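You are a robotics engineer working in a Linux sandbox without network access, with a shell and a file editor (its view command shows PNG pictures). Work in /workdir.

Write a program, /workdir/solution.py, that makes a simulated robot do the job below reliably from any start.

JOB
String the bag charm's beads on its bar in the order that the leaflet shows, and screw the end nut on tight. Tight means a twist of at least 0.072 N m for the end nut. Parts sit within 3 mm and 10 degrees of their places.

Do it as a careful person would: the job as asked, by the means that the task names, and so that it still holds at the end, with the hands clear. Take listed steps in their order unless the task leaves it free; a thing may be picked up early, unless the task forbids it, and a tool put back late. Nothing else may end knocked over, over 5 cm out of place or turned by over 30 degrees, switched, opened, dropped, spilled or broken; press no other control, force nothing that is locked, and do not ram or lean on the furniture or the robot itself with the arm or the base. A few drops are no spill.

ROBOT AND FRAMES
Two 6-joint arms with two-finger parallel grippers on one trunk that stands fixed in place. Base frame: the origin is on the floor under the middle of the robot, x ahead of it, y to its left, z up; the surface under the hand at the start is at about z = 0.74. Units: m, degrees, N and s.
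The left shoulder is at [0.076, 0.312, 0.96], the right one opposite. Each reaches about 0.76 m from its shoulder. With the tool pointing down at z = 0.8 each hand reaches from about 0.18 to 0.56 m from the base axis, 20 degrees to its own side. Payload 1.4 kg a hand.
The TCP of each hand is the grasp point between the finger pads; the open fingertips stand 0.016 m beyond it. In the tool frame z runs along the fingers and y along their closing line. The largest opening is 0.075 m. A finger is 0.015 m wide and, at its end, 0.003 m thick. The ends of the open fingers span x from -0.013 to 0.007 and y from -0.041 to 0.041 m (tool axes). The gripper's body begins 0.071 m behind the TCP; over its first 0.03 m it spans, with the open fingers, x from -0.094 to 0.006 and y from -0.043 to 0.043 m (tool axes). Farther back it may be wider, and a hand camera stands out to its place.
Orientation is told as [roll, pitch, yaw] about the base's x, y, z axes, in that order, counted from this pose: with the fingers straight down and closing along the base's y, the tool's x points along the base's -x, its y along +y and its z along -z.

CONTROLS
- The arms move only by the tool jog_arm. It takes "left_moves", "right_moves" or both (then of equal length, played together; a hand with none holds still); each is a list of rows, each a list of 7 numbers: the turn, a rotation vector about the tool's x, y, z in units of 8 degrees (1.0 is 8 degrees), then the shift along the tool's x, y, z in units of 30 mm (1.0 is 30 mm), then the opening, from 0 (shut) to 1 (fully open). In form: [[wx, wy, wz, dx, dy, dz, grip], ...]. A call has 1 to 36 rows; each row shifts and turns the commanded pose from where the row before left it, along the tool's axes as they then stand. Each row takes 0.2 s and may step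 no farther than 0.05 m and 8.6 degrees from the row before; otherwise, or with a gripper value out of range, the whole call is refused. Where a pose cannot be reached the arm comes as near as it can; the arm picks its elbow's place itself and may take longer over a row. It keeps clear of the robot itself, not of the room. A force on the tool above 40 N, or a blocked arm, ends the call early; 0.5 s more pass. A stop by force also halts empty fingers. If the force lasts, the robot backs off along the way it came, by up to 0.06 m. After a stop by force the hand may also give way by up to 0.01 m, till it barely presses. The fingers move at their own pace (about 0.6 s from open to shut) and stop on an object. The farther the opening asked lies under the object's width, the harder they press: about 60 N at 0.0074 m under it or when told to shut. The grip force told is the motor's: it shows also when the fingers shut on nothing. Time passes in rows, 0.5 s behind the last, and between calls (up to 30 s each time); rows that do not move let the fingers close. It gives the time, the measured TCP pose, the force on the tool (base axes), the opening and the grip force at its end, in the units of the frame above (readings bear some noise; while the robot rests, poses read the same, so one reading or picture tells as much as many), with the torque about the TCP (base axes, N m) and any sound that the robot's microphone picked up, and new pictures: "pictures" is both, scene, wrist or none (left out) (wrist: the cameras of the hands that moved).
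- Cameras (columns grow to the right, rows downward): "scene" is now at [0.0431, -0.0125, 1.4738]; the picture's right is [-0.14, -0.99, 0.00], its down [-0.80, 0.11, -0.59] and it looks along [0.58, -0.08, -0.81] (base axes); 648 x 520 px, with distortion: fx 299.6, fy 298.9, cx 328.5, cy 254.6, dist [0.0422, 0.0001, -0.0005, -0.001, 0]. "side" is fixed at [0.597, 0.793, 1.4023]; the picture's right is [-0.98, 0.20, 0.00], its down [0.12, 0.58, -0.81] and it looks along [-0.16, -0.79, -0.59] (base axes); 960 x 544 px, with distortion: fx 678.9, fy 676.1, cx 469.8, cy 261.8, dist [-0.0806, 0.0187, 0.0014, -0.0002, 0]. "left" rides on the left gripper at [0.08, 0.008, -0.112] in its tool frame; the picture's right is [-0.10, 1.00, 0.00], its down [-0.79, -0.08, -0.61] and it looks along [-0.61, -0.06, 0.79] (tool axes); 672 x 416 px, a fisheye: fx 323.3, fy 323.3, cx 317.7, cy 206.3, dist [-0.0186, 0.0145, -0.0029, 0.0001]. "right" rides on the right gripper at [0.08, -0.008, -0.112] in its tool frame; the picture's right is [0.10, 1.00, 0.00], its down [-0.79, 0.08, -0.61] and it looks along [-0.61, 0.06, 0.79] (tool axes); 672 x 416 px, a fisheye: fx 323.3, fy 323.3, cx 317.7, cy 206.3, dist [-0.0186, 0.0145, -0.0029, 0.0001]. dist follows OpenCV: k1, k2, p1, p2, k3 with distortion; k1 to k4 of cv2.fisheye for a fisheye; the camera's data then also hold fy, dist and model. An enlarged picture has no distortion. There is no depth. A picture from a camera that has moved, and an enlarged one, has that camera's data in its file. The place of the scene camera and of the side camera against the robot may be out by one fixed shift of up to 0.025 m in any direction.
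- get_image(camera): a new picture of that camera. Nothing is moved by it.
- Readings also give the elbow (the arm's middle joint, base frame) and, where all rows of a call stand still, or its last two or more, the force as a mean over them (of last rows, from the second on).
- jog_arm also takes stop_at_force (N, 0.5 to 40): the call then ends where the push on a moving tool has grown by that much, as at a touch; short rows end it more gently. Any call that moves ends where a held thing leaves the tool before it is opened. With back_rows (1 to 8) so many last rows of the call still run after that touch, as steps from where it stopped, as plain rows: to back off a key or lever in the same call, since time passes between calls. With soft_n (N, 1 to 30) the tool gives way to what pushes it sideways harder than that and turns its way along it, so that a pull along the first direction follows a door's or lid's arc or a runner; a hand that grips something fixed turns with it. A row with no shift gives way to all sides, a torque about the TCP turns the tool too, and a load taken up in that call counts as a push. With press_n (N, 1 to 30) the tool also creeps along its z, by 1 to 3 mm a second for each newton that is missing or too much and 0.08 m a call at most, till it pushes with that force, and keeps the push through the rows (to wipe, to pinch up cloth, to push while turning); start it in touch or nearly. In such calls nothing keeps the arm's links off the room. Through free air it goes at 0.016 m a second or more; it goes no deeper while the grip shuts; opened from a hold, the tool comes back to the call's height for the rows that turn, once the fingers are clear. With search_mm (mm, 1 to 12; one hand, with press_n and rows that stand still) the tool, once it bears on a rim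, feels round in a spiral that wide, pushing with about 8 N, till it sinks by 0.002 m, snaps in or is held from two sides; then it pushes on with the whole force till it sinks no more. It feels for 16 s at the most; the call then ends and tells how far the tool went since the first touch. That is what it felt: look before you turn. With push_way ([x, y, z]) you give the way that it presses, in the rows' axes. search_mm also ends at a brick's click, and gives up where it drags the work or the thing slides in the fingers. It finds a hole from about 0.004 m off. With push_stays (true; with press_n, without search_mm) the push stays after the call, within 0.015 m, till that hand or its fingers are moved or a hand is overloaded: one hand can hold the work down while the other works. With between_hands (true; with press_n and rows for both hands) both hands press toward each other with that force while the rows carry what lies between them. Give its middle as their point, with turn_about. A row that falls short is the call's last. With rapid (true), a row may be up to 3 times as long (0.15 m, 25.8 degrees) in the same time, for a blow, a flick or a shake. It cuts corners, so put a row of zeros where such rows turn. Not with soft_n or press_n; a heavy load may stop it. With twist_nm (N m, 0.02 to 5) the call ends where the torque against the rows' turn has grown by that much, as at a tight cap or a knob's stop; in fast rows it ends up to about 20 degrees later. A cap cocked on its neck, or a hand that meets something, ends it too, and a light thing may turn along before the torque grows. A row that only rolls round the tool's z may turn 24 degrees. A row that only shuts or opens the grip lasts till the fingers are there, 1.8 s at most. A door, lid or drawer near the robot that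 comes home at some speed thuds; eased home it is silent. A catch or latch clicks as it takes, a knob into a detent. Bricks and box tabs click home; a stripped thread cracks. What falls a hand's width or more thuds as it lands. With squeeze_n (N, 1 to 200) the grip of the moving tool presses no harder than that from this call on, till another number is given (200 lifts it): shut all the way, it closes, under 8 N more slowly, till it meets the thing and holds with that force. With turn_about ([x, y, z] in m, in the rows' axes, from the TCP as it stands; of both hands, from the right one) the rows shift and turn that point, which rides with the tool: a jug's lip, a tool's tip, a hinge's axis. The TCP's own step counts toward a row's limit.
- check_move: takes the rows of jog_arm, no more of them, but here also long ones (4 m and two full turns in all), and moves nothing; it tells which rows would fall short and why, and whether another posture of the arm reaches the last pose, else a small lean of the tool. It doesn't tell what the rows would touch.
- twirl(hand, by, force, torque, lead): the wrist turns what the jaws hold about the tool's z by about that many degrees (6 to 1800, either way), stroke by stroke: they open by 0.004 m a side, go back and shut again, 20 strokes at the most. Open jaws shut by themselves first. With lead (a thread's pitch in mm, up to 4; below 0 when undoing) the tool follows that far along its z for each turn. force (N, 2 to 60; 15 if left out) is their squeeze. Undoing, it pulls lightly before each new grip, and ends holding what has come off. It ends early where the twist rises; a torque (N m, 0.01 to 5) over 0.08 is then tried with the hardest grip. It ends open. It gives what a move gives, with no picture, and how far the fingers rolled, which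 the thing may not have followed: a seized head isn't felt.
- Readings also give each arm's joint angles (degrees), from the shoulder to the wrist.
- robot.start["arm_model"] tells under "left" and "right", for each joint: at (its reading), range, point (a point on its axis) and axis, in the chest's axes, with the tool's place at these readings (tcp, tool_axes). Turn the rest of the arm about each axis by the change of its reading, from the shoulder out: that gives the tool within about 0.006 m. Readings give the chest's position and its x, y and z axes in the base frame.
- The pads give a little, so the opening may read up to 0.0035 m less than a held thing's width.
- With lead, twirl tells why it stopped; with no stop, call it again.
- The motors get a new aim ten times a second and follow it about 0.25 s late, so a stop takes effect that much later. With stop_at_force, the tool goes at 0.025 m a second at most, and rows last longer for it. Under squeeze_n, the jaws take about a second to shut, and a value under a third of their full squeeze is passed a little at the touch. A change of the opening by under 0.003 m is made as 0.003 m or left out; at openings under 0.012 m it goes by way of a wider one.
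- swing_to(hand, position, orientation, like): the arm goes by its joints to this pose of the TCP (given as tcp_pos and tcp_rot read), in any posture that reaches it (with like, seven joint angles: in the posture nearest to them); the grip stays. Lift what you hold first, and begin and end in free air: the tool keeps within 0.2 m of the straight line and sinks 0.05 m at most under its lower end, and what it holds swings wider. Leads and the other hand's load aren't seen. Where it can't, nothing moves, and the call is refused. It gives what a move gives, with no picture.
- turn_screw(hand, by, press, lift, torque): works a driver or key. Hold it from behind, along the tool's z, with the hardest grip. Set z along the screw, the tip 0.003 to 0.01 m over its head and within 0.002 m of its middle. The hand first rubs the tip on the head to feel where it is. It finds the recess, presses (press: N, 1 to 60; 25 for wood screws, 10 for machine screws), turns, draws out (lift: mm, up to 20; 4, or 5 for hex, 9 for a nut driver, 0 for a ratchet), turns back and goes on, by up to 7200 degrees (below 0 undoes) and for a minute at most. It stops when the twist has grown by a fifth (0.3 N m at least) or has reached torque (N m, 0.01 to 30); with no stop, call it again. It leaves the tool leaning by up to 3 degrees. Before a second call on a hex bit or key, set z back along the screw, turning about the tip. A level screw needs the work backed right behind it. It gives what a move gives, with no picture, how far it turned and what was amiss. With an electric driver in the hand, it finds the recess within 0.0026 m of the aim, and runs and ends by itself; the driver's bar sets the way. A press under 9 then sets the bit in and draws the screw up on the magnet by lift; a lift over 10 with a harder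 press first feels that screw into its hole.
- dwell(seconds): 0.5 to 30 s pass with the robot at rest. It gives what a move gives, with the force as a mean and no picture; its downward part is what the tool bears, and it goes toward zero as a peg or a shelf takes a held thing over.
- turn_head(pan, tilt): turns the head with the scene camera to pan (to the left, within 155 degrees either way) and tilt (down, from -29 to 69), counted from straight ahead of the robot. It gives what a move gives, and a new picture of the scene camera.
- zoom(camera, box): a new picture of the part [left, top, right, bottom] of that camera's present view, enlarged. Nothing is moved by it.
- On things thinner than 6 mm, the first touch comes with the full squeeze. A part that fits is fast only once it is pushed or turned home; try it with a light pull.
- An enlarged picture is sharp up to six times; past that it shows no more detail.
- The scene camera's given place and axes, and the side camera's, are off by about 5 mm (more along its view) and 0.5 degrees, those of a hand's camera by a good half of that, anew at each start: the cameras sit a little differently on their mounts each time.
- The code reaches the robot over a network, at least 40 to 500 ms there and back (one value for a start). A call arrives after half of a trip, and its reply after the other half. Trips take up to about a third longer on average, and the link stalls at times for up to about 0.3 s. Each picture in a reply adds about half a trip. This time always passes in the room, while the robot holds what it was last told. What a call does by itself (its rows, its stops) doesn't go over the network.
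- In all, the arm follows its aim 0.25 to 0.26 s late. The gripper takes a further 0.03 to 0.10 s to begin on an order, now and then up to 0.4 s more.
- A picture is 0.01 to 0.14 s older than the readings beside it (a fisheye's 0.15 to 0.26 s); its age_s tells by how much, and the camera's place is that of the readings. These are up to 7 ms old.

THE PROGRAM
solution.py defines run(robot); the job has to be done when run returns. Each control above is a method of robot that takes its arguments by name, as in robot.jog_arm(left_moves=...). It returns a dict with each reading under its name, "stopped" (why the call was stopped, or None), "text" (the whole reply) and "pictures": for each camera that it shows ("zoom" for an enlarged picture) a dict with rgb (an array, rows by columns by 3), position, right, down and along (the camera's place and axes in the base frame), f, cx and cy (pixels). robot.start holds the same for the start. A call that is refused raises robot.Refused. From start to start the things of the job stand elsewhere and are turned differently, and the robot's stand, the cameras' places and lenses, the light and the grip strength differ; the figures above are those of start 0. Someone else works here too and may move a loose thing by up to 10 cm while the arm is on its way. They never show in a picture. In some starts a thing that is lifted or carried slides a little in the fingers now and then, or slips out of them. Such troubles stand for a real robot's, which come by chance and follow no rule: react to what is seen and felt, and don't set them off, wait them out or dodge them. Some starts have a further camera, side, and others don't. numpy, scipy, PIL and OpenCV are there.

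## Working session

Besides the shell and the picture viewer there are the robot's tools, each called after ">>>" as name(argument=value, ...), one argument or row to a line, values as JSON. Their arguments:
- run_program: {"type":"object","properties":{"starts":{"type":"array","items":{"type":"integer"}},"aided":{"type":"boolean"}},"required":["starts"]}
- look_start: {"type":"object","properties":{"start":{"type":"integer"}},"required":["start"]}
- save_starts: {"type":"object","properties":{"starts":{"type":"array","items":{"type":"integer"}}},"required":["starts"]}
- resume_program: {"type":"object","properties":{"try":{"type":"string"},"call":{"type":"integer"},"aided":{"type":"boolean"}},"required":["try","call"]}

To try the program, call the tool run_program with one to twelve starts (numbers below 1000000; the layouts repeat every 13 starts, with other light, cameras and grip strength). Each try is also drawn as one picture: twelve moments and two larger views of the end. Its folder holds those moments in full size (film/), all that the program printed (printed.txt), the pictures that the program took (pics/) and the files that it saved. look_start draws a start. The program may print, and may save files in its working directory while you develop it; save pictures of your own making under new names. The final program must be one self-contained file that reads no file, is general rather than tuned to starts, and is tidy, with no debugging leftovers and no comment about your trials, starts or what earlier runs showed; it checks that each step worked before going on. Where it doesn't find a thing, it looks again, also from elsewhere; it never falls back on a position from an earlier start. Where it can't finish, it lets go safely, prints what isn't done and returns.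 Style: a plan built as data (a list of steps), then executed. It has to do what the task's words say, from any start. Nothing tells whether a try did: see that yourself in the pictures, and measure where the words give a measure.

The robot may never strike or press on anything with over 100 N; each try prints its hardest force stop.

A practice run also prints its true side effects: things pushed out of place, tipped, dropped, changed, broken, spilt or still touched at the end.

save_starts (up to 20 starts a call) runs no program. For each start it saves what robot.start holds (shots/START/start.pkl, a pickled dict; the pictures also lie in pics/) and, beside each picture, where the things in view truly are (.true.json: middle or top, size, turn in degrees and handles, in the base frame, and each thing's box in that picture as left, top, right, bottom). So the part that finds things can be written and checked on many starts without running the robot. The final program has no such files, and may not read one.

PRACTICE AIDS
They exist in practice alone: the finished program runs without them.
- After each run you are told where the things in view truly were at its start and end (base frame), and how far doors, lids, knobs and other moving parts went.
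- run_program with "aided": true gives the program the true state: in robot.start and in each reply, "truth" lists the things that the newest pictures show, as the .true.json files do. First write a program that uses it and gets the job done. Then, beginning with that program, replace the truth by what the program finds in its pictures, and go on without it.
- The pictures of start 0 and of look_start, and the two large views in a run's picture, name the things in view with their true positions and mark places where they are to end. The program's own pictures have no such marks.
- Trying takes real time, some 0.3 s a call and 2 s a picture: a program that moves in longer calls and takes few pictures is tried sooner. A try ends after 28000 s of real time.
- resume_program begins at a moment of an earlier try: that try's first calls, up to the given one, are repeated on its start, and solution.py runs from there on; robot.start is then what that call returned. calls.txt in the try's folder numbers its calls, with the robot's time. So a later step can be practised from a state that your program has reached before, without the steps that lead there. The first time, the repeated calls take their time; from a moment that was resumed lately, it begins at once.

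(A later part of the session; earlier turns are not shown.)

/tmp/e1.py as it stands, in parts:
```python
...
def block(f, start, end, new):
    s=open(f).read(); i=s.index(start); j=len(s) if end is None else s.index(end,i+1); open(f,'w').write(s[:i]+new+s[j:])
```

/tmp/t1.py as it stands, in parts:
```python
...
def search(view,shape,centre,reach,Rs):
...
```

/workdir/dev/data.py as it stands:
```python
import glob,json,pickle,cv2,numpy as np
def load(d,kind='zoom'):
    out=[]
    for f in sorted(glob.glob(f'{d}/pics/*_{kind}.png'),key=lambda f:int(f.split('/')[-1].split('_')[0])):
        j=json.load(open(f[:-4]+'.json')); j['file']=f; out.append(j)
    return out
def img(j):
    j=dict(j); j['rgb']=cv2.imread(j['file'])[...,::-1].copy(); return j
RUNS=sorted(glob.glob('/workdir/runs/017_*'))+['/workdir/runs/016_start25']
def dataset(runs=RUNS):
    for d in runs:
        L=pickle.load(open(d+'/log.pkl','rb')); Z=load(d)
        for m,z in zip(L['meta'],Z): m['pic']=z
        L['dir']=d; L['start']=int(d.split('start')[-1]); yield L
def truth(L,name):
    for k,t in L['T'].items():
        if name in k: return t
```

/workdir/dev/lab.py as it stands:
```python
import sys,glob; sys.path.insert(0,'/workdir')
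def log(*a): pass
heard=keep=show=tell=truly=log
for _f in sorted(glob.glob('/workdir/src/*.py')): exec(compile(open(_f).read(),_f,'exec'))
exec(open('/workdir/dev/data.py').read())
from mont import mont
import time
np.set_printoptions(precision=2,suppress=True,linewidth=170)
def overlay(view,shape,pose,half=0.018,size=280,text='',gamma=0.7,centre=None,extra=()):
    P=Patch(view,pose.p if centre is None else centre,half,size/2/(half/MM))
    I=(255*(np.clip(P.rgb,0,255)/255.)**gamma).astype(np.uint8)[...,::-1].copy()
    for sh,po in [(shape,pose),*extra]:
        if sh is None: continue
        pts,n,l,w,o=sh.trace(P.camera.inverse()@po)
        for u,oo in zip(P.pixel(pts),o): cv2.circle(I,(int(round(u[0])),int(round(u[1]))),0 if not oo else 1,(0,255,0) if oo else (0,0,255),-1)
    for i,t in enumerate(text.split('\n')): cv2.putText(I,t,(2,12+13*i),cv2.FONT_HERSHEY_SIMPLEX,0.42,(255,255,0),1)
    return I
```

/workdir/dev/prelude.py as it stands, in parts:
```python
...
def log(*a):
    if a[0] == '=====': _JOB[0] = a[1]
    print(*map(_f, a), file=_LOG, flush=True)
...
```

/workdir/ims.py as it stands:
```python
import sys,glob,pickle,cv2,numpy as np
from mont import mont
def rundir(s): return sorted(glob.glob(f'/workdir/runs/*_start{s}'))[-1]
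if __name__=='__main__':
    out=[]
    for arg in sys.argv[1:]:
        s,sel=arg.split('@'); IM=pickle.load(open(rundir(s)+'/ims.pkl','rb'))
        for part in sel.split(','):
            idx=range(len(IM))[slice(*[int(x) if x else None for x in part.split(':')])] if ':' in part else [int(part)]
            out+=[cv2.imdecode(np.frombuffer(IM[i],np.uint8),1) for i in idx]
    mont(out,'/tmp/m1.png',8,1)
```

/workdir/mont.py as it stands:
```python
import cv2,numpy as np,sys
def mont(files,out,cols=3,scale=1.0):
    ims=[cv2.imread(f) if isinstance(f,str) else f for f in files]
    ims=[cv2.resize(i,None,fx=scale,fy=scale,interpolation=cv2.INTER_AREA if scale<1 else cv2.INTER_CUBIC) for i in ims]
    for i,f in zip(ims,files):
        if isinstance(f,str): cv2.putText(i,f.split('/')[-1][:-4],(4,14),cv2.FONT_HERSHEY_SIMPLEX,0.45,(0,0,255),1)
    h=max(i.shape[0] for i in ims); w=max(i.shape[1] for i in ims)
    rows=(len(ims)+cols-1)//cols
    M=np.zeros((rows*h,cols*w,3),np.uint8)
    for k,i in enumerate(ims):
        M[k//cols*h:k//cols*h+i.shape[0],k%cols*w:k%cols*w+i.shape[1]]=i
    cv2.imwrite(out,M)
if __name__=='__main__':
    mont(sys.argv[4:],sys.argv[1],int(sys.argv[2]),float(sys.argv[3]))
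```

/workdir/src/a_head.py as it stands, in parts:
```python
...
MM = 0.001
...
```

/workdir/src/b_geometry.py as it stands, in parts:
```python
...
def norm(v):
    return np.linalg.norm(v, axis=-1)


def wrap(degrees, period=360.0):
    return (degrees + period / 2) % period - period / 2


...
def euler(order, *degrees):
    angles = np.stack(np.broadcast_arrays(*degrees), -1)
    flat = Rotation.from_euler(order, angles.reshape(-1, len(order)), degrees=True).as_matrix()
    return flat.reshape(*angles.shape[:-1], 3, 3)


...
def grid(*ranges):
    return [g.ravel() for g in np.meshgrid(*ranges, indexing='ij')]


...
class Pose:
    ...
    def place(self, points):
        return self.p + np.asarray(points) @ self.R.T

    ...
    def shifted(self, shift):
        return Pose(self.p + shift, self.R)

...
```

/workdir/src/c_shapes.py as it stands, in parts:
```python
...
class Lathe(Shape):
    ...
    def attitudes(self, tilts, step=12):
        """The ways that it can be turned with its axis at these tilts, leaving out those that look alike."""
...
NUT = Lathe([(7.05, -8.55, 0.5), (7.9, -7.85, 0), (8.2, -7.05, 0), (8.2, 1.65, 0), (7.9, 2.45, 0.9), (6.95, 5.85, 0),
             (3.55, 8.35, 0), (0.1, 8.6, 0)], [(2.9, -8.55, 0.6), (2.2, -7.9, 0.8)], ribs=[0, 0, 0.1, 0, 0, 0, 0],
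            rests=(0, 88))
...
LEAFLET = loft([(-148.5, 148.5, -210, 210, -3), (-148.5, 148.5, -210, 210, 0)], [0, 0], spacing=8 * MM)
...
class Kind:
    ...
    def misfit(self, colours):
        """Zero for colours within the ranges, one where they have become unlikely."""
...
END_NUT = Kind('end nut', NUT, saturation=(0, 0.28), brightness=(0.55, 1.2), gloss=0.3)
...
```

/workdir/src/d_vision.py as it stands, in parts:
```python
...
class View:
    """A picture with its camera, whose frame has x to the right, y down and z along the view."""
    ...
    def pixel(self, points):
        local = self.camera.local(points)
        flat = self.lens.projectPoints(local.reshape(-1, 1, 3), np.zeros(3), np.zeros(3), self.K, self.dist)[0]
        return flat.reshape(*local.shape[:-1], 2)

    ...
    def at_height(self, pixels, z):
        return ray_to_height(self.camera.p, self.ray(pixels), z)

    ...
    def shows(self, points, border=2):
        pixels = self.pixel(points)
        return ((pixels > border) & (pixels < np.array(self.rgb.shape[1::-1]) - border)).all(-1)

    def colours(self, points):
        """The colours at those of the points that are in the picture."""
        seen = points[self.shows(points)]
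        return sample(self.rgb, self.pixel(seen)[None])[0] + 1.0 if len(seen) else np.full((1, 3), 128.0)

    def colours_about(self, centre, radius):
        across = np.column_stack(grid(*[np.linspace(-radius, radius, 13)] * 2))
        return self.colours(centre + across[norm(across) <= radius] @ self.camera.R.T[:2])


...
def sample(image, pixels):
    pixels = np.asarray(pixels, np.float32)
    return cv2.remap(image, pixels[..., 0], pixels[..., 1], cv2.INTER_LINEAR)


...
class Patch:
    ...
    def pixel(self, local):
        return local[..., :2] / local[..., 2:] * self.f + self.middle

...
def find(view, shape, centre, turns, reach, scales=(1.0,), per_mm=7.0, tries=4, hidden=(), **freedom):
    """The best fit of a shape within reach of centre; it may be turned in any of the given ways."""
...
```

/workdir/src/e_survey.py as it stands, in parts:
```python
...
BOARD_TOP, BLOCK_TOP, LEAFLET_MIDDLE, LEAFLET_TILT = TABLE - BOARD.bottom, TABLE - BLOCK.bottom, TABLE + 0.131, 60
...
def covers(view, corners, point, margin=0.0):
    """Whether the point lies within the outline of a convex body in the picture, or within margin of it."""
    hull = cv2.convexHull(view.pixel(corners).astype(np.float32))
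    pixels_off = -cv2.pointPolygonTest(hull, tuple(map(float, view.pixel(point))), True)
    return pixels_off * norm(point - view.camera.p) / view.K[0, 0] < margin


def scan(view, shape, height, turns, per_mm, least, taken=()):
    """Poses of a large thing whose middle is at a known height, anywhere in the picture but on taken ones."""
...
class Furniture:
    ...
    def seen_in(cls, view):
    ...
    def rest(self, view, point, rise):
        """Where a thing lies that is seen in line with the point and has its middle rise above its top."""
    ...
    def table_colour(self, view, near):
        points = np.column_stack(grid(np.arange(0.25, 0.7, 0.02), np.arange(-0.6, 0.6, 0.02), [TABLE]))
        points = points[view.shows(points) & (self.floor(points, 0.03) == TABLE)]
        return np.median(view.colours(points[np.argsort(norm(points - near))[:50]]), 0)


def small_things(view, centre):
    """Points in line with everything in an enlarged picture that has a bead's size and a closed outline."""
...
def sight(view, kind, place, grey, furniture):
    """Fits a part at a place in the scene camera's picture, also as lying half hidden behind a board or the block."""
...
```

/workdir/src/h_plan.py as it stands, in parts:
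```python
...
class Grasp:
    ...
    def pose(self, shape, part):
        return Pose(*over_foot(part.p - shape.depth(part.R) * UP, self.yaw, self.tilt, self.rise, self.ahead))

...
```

```bash
cd /workdir && cat > nutlog.py <<'EOF'
import sys,glob,re
for s in sys.argv[1:]:
    d=sorted(glob.glob(f'runs/*_start{s}'))[-1]; L=open(d+'/log.txt').read().split('===== nut')[1].split('\n')
    print('--',d); row=[]; now=''
    for l in L:
        if 'stroke' in l:
            w=l.split(); row.append(f"{w[2]}")
        elif re.search('!!|rehearsed|strays|grasp|put |HEARD|survey',l):
            if row: print('  T:',' '.join(row)); row=[]
            print(l[:110])
    if row: print('  T:',' '.join(row))
EOF
python nutlog.py 3 7 1 0; awk '/===== nut/,0' runs/020_start7/log.txt | grep -vE "hold|bar|side|fol|^ \[" | sed -n '8,50p' | cut -c1-100
```

```text
-- runs/020_start3
 grasp right -6 45 0 0 0.2 True
 grasp right -6 45 0 0 -1.3 True
  rehearsed T[550, -41, 913]|4
  strays [ 8.2 -1.6  4.2] T[557, -44, 917]|1
!! the hand's camera does not show the bar's tip
  put [ 0.4 -0.   0.7] 36 45
survey gre31 red25 end18
 grasp right 36 45 0 0 0.13 True
 grasp right 36 45 0 0 -1.37 True
  rehearsed T[551, -41, 913]|4
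  strays [ 8.  -3.2  5.3] T[558, -45, 918]|1
  T: 0.04 0.03 0.02 -0.03 0.04 0.02 0.03 0.03 0.04 0.09 0.07 0.04 0.03 0.03 0.05 0.09 0.03 0.05 0 0.06 0.04 0.02 0.11 0.02 0.04 0.06 0.16 0.12 0.06 0.2 0.24 0.22
-- runs/020_start7
 grasp right -6 45 0 0 0.27 True
 grasp right -6 45 0 0 -1.23 True
  rehearsed T[551, -42, 922]|3
  strays [0.3 1.4 5.1] T[551, -42, 927]|2
  T: 0.04 0.03 0.02 0.02 0.07 0.05 0.02 0 0.04 0.05 0.05 -0.03 -0.01 0.01 0.02 0.04 0.03 0.03 0.05 0.02 0.01 0.06 0.05 0.04 0.05 0.04 0.11 0.24 0.22 0.21
-- runs/020_start1
 grasp right 70.98 40 0 0 0.35 False
 grasp right 70.49 40 0 0 -1.15 False
  put [ 0.4 -0.   0.7] -48 3
 grasp right 41.49 45 0 0 0.17 False
 grasp right 43 45 0 0 -1.32 False
  put [ 0.4 -0.1  0.7] 120 -33
 grasp left -48 45 0 0 0.12 True
 grasp left -48 45 0 0 -1.38 True
  rehearsed T[555, 54, 924]|1
  strays [-3.5  6.2  1.1] T[552, 58, 925]|1
  T: 0 0.05 0.02 0.01 0.03 0.02 -0.01 0.05 0.05 0.03 0 0.05 0 0.01 0.06 0.06 0.07 0.02 0.05 0 0.01 0.04 -0.03 0.05 0.06 0.03 0.18 0.06
!! the left arm stopped: stopped in row 11 (left hand): the held thing left the tool; the commanded pose is no
survey gre44 red35 end8 end6
!! no hand can take the end nut where it lies
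survey gre43 red35 end7
!! no hand can take the end nut where it lies
survey gre44 red35 end7 end7
    raise Trouble(f'the {kind.name} could not be put on the bar')
<run_path>.Trouble: the end nut could not be put on the bar
-- runs/020_start0
 grasp right 18 45 0 0 0.13 True
!! the end nut is not where it was seen
survey gre35 red22
!! the end nut was not found
survey gre36 red23
!! the end nut was not found
survey gre37 red22
!! the end nut was not found
survey gre36 red23
!! the end nut was not found
survey gre36 red23
    raise Trouble(f'the {kind.name} could not be put on the bar')
<run_path>.Trouble: the end nut could not be put on the bar
  left [-2.1 -1.6 -1.5]
  rehearsed T[551, -42, 922]|3
  strays [0.3 1.4 5.1] T[551, -42, 927]|2
  gauge [ 0.   1.2 26.7] [-2.6  1.4] T[551, -43, 925]|3
  gauge [-1.  -2.7  4.5] [-1.5  0.7] T[550, -45, 903]|2
  gauge [1.6 2.1 6.6] [-2.7  1. ] T[552, -43, 904]|2
  gauge [-0.6 -0.3  3.1] [-2.5  1.1] T[550, -45, 901]|3
  gauge [-0.7  1.  -6.9] [-0.2 -0.6] T[550, -45, 894]|0
  now T[550, -44, 894]|1
 stroke 0 0.04 0.01 [[ 0.   0.   0. ]
   236 nut 32/0.66 [-1.1  0.5 -1.9] T[550, -45, 894]|0
   237 nut 35/0.67 [-2.   1.5  5.2] T[550, -45, 894]|0
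   238 nut 35/0.67 [-1.4 -0.7 -0.4] T[550, -45, 894]|0
  now T[549, -42, 894]|1
 stroke 1 0.03 0.06 [[-2.5  1.   4.4]
   239 nut 35/0.72 [ 0.2 -2.9  0.1] T[550, -45, 894]|0
   240 nut 35/0.68 [-1.5 -0.2  0.6] T[550, -45, 894]|0
  now T[550, -44, 894]|0
 stroke 2 0.02 0.01 [[-3.2  0.9  4.7]
   241 nut 31/0.64 [ 0.6 -0.5  0.3] T[550, -45, 894]|0
   242 nut 36/0.70 [-0.2  0.4 -0.4] T[550, -45, 894]|0
  now T[551, -45, 894]|1
 stroke 3 0.02 0.05 [[-3.3  1.1  4.5]
   243 nut 35/0.67 [ 1.8 -0.   2.3] T[550, -45, 894]|0
   244 nut 36/0.69 [ 0.3 -0.9  0.2] T[550, -45, 894]|0
  now T[550, -43, 894]|1
 stroke 4 0.07 0.03 [[-3.2  0.7  4.6]
   245 nut 36/0.69 [ 0.7 -0.5 -1.5] T[550, -45, 894]|0
   246 nut 35/0.71 [-0.4 -0.  -0.6] T[550, -45, 894]|0
  now T[551, -43, 894]|1
 stroke 5 0.05 0.03 [[-3.4  0.7  4.3]
   247 nut 37/0.69 [-0.4 -0.7 -0.5] T[550, -45, 893]|0
  now T[552, -44, 893]|1
 stroke 6 0.02 0.05 [[-3.6  0.3  4. ]
   248 nut 37/0.71 [-1.9  0.1 -1.3] T[550, -45, 893]|0
   249 nut 33/0.65 [ 0.2 -0.2  0.6] T[550, -45, 893]|0
  now T[550, -45, 893]|0
 stroke 7 0 0.02 [[-3.5  0.2  4.4]
   250 nut 31/0.61 [-1.3  0.2 -1.2] T[550, -45, 893]|0
  now T[551, -45, 893]|1
 stroke 8 0.04 0.03 [[-4.1  0.3  3.8]
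   251 nut 32/0.63 [-0.1  0.5  0.2] T[550, -45, 893]|0
  now T[551, -44, 893]|1
```

```bash
cd /workdir && awk '/===== nut/,0' runs/020_start1/log.txt | grep -vE "hold|bar|side|fol|^ \[" | grep -B17 -m1 '!!' | cut -c1-100;  awk '/===== nut/,0' runs/020_start3/log.txt | grep -E "now|stroke" | tail -16 | cut -c1-30 | paste - - ; grep -B4 '!!' runs/020_start3/log.txt runs/020_start7/log.txt -h| cut -c1-100; grep -B26 -m1 '!!' runs/020_start0/log.txt | grep -v fol | cut -c1-100; awk '/===== nut/,0' runs/020_start0/log.txt | head -6
```

```text
 stroke 23 0.05 -0.06 [[ 8.7  0.6  1.1]
   286 nut 28/0.58 [ 0.6  0.9 -1.8] T[550, 55, 891]|0
  now T[549, 60, 891]|2
 stroke 24 0.06 0 [[ 9.   1.   0.2]
   287 nut 34/0.68 [-0.2  3.8 -0.1] T[550, 55, 890]|0
   288 nut 30/0.62 [-0.4 -0.7 -0.9] T[550, 55, 890]|0
  now T[549, 62, 891]|3
 stroke 25 0.03 -0.01 [[ 8.8  0.7 -0.3]
   289 nut 29/0.61 [0.4 0.6 1.5] T[550, 55, 890]|0
  now T[550, 62, 890]|3
 stroke 26 0.18 0.07 [[ 9.   1.   0.5]
   290 nut 26/0.58 [-0.5 -1.6  0.9] T[550, 55, 890]|0
  now T[551, 61, 890]|3
 stroke 27 0.06 0.02 [[ 8.8  0.2  0.9]
   291 nut 31/0.60 [ 1.2 -0.5 -0.5] T[550, 55, 890]|0
   292 nut 30/0.61 [ 0.   1.7 -1.9] T[550, 55, 890]|0
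   293 nut 27/0.58 [ 0.1 -0.1  0. ] T[550, 55, 890]|0
!! the left arm stopped: stopped in row 11 (left hand): the held thing left the tool; the commanded 
 stroke 24 0.04 0.04 [[-3.2  3	  now T[553, -45, 890]|1
 stroke 25 0.06 0.01 [[-3.   3	  now T[551, -44, 890]|0
 stroke 26 0.16 0.06 [[-3.5  3	  now T[550, -45, 890]|0
 stroke 27 0.12 0.04 [[-3.3  4	  now T[552, -45, 890]|1
 stroke 28 0.06 0.03 [[-3.6  3	  now T[550, -44, 890]|0
 stroke 29 0.2 0.04 [[-3.6  3.	  now T[551, -44, 890]|0
 stroke 30 0.24 -0.01 [[-3.7  	  now T[551, -44, 890]|0
 stroke 31 0.22 0.06 [[-3.   4	  now T[550, -45, 890]|0
  strays [ 8.2 -1.6  4.2] T[557, -44, 917]|1
   275 hold 25/0.55 [ 2.1 -0.3  9.1] [-0.1 -0.   1. ] 14.8
   276 bar 32/0.46 [ 1.8  0.5 -0.6]
   277 bar 5/0.26 [-4.9 -5.  -1.5]
!! the hand's camera does not show the bar's tip
--
 grasp right 36.47 45 0 0 0.24 False
   52 rec -7/0.25 False
   53 rec 2/0.27 False
   54 rec 6/0.34 True
!! the white hexagon bead is not where it was seen
   152 hold 57/0.80 [ 1.7  0.4 11. ] [ 0. -0.  1.] 16
   153 side 19/0.74 [ 1.2  1.4 -0.7]
  gauge [-0.3  2.  -5.8] [1.2 2.2] T[550, 7, 891]|179
   154 hold 56/0.78 [ 1.6  0.4 11.5] [0. 0. 1.] 16
   155 side 23/0.82 [ 0.7  2.  -0.2]
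  gauge [ 0.4  0.5 -8.4] [1.  2.2] T[551, 6, 888]|179
  now T[551, 4, 847]|180
===== purple
 grasp left -12 40 0 0 0.04 True
   156 rec 40/0.65 True
 seen [-6.   5.1 -2.8] 1.14 T[484, 220, 760]|0
 grasp left -12 40 0 0 -1.46 True
  miss [ 3.6 -1.7 -4.3]
  miss [ 4.2 -0.2 -3.2]
  miss [-7.7  1.5 -0.9]
!! the fingers could not get down around the purple round bead
===== nut
 grasp right 18 45 0 0 0.13 True
   217 rec 5/0.32 True
   218 rec 32/0.53 False
   219 rec 6/0.45 True
!! the end nut is not where it was seen
```

```bash
cd /workdir && awk '/===== purple/,/!!/' runs/020_start0/log.txt | grep -E "fol|miss" | cut -c1-60; python ims.py 0@157:168,217:220 7@52:55,236,250 3@276,277 1@290,293 && cp /tmp/m1.png /tmp/m2.png; cat > /tmp/n.py <<'EOF'
exec(open('/workdir/dev/lab.py').read())
Z=load('/workdir/runs/020_start0'); ims=[]
c=np.array([0.537,-0.124,0.76])
scene=[z for z in Z if z['position'][2]>1.3]
V=[View(img(z)) for z in scene[:1]]
F=Furniture.seen_in(V[0]); off=np.array([0.55,0.005,0])-F.block.p*[1,1,0]; print(off)
for z in scene[-10:]:
    v=View(img(z)); p=c-off
    if v.shows(p,20):
        g=F.table_colour(v,p); s=sight(v,END_NUT,p,g,F); col=v.colours_about(s.pose.p,5.5*MM)/g
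        sp=small_things(v,v.at_height([324,260],0.752)); d=[norm(v.pixel(q)-v.pixel(p)) for q in sp]
        print(round(s.score),END_NUT.misfit(col),cv2.cvtColor(np.float32([[np.median(col,0)]]),cv2.COLOR_RGB2HSV)[0,0],np.argmin(d),np.min(d),len(d))
        ims.append(overlay(v,None,s.pose,half=0.05,size=200)); ims.append(overlay(v,NUT,s.pose,half=0.025,size=200))
a=cv2.imread('/tmp/m2.png'); b=np.zeros((201,a.shape[1],3),np.uint8); h=np.hstack(ims); b[:,:h.shape[1]]=h; cv2.imwrite('/tmp/m1.png',np.vstack([a,b]))
EOF
python /tmp/n.py
```

```text
   157 fol 39/0.66 [ 4.2 -0.5 -1.7]
   158 fol 42/0.69 [-4.1  0.3  1.6]
   159 fol 39/0.66 [ 4.2 -0.5 -1.8]
   160 fol 39/0.68 [-4.   0.7  1.7]
   161 fol 37/0.66 [-0.4  0.1  0. ]
   162 fol 39/0.67 [ 5.7 -1.6 -1.6]
  miss [ 3.6 -1.7 -4.3]
   163 fol 38/0.66 [ 0.2 -0.2  0.1]
   164 fol 39/0.68 [ 5.7 -2.3 -1.9]
  miss [ 4.2 -0.2 -3.2]
   165 fol 43/0.70 [-0.1 -0.1 -0.2]
   166 fol 37/0.63 [-0.7  0.5  0.2]
  miss [-7.7  1.5 -0.9]
   167 fol 39/0.67 [ 4.6 -0.8 -1.5]
[0.01 0.   0.  ]
2 0.0 [30.66  0.19  1.03] 2 3.094063138481857 84
-2 0.0 [35.2   0.2   0.88] 4 9.318198355703581 61
```

View /tmp/m1.png

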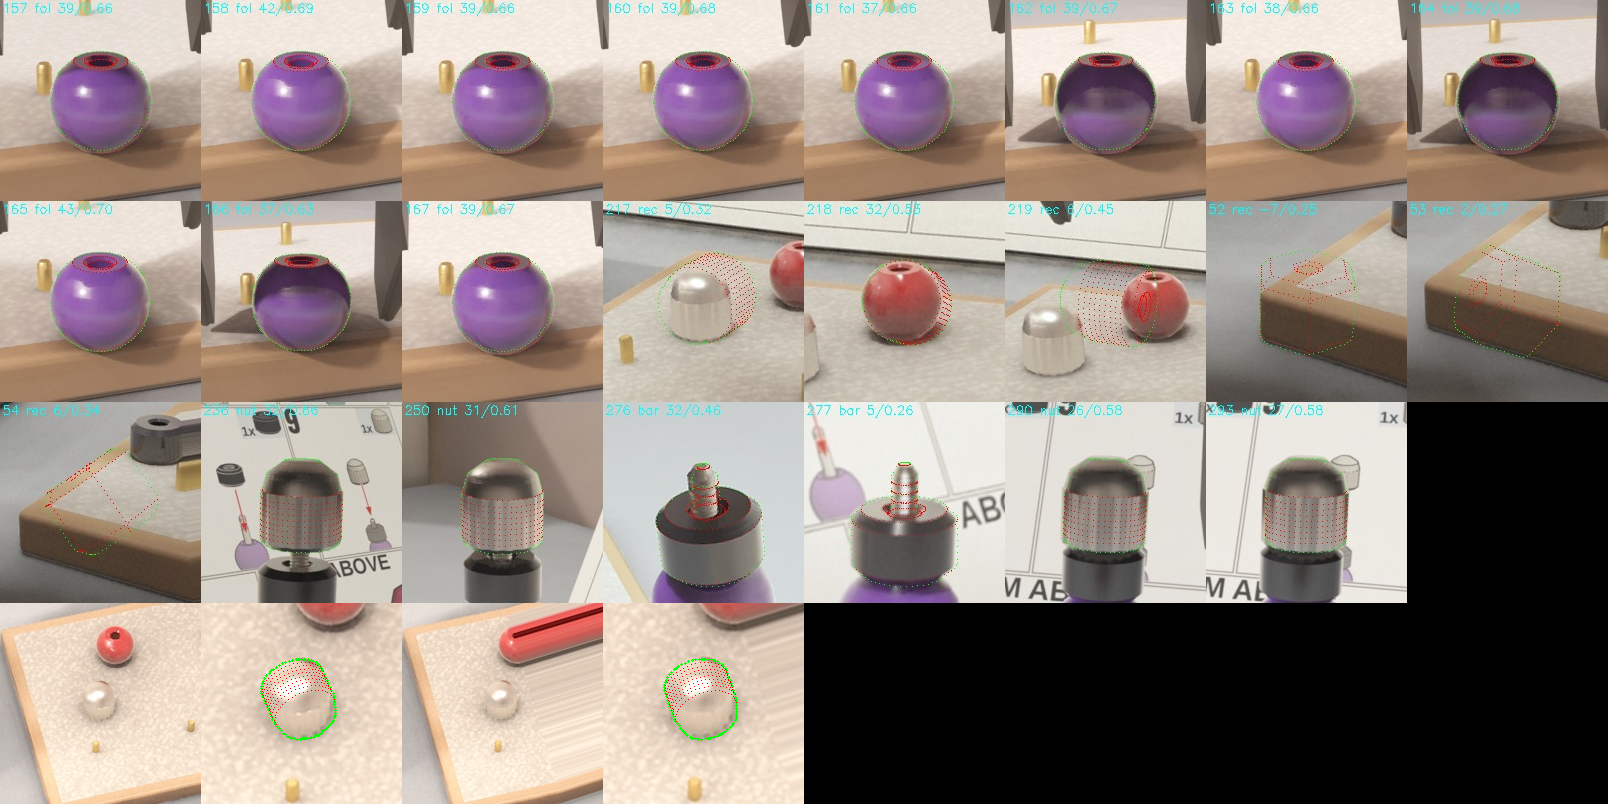

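```bash
cd /workdir && cat > /tmp/l.py <<'EOF'
exec(open('/workdir/dev/lab.py').read())
ims=[]
def flat(v,pose,s=1.6):
    u,w=np.meshgrid(np.arange(0,420,1/s),np.arange(0,297,1/s))
    P=pose.place(np.stack([148.5-w,210-u,0*u],-1)*MM)
    return sample(v.rgb,v.pixel(P))
for L in list(dataset())[:12:6]:
    print([m['what'] for m in L['meta']][:8])
    v=View(img(L['meta'][0]['pic'])); F=Furniture.seen_in(v)
    for m in L['meta']:
        if m['what'].startswith('leaf'):
            w=View(img(m['pic'])); ims.append(flat(w,F.leaflet)[...,::-1].copy()); break
    else: ims.append(flat(v,F.leaflet)[...,::-1].copy())
mont(ims,'/tmp/m1.png',2,1)
EOF
python /tmp/l.py
```

```text
['overview', 'tile', 'tile', 'tile', 'tile', 'tile', 'tile', 'tile']
['overview', 'tile', 'tile', 'tile', 'tile', 'tile', 'tile', 'tile']
```

View /tmp/m1.png

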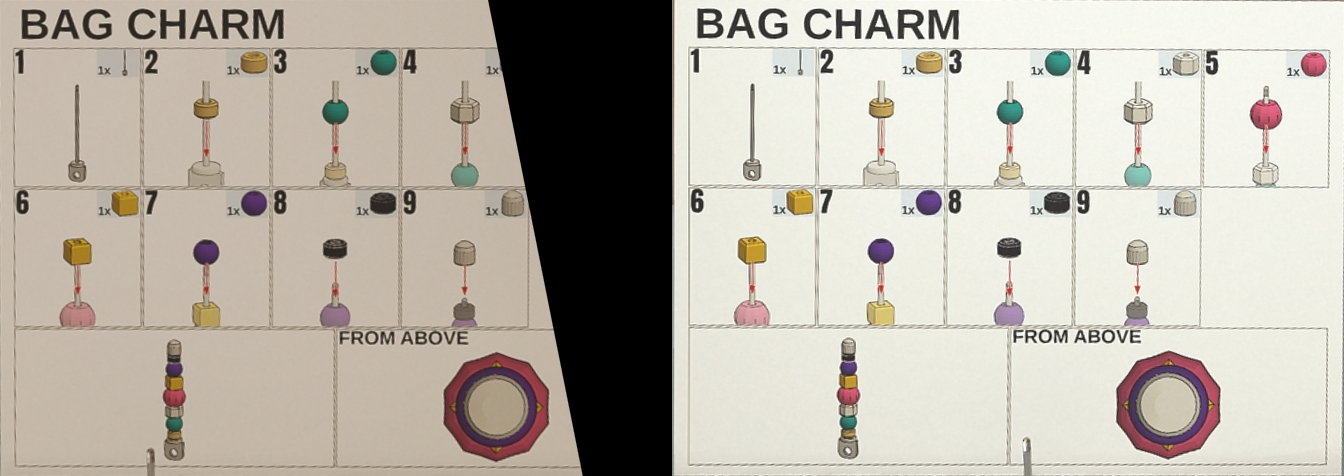

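```bash
cd /workdir && cat > /tmp/l.py <<'EOF'
exec(open('/workdir/dev/lab.py').read())
def at(pose,u,w): return pose.place(np.stack([148.5-w,210-u,0*u],-1)*MM)
rows=[]
pics=[L['meta'][0]['pic'] for L in dataset()]+[load(d)[0] for d in sorted(glob.glob('runs/020_*'))]
for pic in pics:
    v=View(img(pic)); L=scan(v,LEAFLET,LEAFLET_MIDDLE,euler('ZY',np.arange(-20,21,4),-LEAFLET_TILT),0.5,450)[0]; r=[]
    du,dw=grid(np.linspace(-5,5,9),np.linspace(-4,4,9))
    for k in range(10):
        u,w=78.3+80.4*(k%5),39.4+87.6*(k//5); P=at(L,u+du,w+dw)
        if not v.shows(P).all(): r.append([np.nan]*4); continue
        paper=np.median(v.colours(at(L,u-8+du,w+22+dw)),0); c=v.colours(P)/paper
        h=cv2.cvtColor(np.float32([[np.median(c,0)]]),cv2.COLOR_RGB2HSV)[0,0]; r.append([wrap(h[0]-120)+120,h[1],h[2],c.min()])
    rows.append(r)
A=np.array(rows)
for k in range(10): print(k+1,np.nanmin(A[:,k],0),np.nanmax(A[:,k],0),np.isfinite(A[:,k,0]).sum())
EOF
python /tmp/l.py
```

```text
1 [14.06  0.03  0.94  0.28] [216.99   0.08   1.     0.73] 14
2 [35.31  0.44  0.66  0.2 ] [43.57  0.55  0.84  0.32] 15
3 [170.38   0.52   0.45   0.12] [177.61   0.58   0.66   0.25] 17
4 [23.41  0.05  0.68  0.27] [54.6   0.15  0.87  0.6 ] 17
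5 [-16.91   0.34   0.66   0.19] [-11.77   0.56   0.91   0.33] 17
6 [39.82  0.67  0.74  0.11] [48.01  0.77  0.95  0.18] 17
7 [262.85   0.44   0.46   0.08] [281.52   0.51   0.58   0.26] 17
8 [-41.94   0.01   0.22   0.03] [290.88   0.14   0.32   0.21] 17
9 [17.76  0.05  0.66  0.4 ] [46.4   0.17  0.84  0.65] 17
10 [-2.56  0.    0.99  0.95] [241.83   0.02   1.01   0.99] 17
```

```bash
cd /workdir && cat > /tmp/nt.py <<'EOF'
exec(open('/workdir/dev/lab.py').read())
PLAIN=copy(NUT); PLAIN.crease=0*NUT.crease
cases=[]
ff=pickle.load(open('/tmp/sv.pkl','rb'))
for L in dataset():
    o=[o for o in ff if o['start']==L['start']][0]
    F=Furniture(Pose(*o['F'][0]) if not isinstance(o['F'][0],Pose) else o['F'][0],[],None) if 0 else Furniture.seen_in(View(img(L['meta'][0]['pic'])))
    T={n:np.array(t['centre']) for n,t in L['T'].items()}; by=np.round((F.block.p[1]-0.005)/0.05)*0.05+0.005
    off=np.array([0.55,by,0])-F.block.p*[1,1,0]
    cases.append((L['start'],[m['pic'] for m in L['meta'] if m['what']=='tile'],F,T['end nut']-off,[p-off for n,p in T.items() if 'bead' in n and 'board' not in n]))
Z=[z for z in load('/workdir/runs/020_start0') if z['position'][2]>1.3]; F=Furniture.seen_in(View(img(Z[0]))); off=np.array([0.55,0.005,0])-F.block.p*[1,1,0]
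F2=Furniture(F.leaflet.shifted(off),[b.shifted(off) for b in F.boards],F.block.shifted(off))
cases.append((0,Z[-10:],F,np.array([0.537,-0.124,0.76])-off,[]))
out=[]
for s,pics,F,nut,others in cases:
    R=[]
    for pic in pics:
        v=View(img(pic)); centre=v.at_height([324,260],0.752)
        bar=np.array([F.block.p,F.tip,F.tip+[0,MM,0]])
        for rank,pt in enumerate([p for p in small_things(v,centre) if v.shows(p,24) and not covers(v,F.leaflet.place(LEAFLET.corners),p,-8*MM) and not covers(v,bar,p,9*MM)][:30]):
            place=F.rest(v,pt,8*MM); g=F.table_colour(v,place); mf=END_NUT.misfit(v.colours_about(place,5.5*MM)/g)
            if mf>1.3 or any(norm((place-o)[:2])<0.016 for o in others): continue
            sc=[]
            for shape,pm in (NUT,3.6),(PLAIN,3.6),(PLAIN,2.4),(PLAIN,1.7),(NUT,2.4):
                f=find(v,shape,place,shape.attitudes(shape.rests,15),5*MM,per_mm=pm,tries=3,depth=2*MM,tilt=8)
                m=END_NUT.misfit(v.colours_about(f.pose.p,5.7*MM)/g); sc.append((f.score+3)*max(0,1-0.6*m))
            R.append((norm((place-nut)[:2])<0.016,sc))
    t=np.max([sc for ok,sc in R if ok] or [[0]*5],0); b=np.max([sc for ok,sc in R if not ok],0)
    print(s,' '.join(f'{x:3.0f}/{y:<3.0f}' for x,y in zip(t,b)),len(R),flush=True)
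EOF
time python /tmp/nt.py
```

```text
39  28/3    25/5    27/6    30/7    28/5   54
40  34/14   27/9    27/12   20/9    34/19  35
41  30/8    26/8    28/11   25/11   31/11  60
42  11/4    12/7    14/9    17/10    7/7   89
43  32/8    24/8    29/10   20/10   32/8   77
44   9/7    19/10   21/10   19/9    22/7   35
45  18/5    15/8    13/9    11/9    20/7   62
46  19/4    15/7    17/9    20/10   19/6   61
47  22/7    17/9    16/10   15/11   21/8   65
48  16/8    16/11   19/10   20/10   13/11  52
49  37/6    30/9    12/9    25/10   35/9   52
50  16/7    13/9    13/10   13/11   18/11  73
25  22/6    16/8    20/9    23/10   26/7   81
0   2/6     7/9     5/10   13/11   -0/9   84
real	4m48.193s
user	4m28.710s
sys	0m22.003s
```

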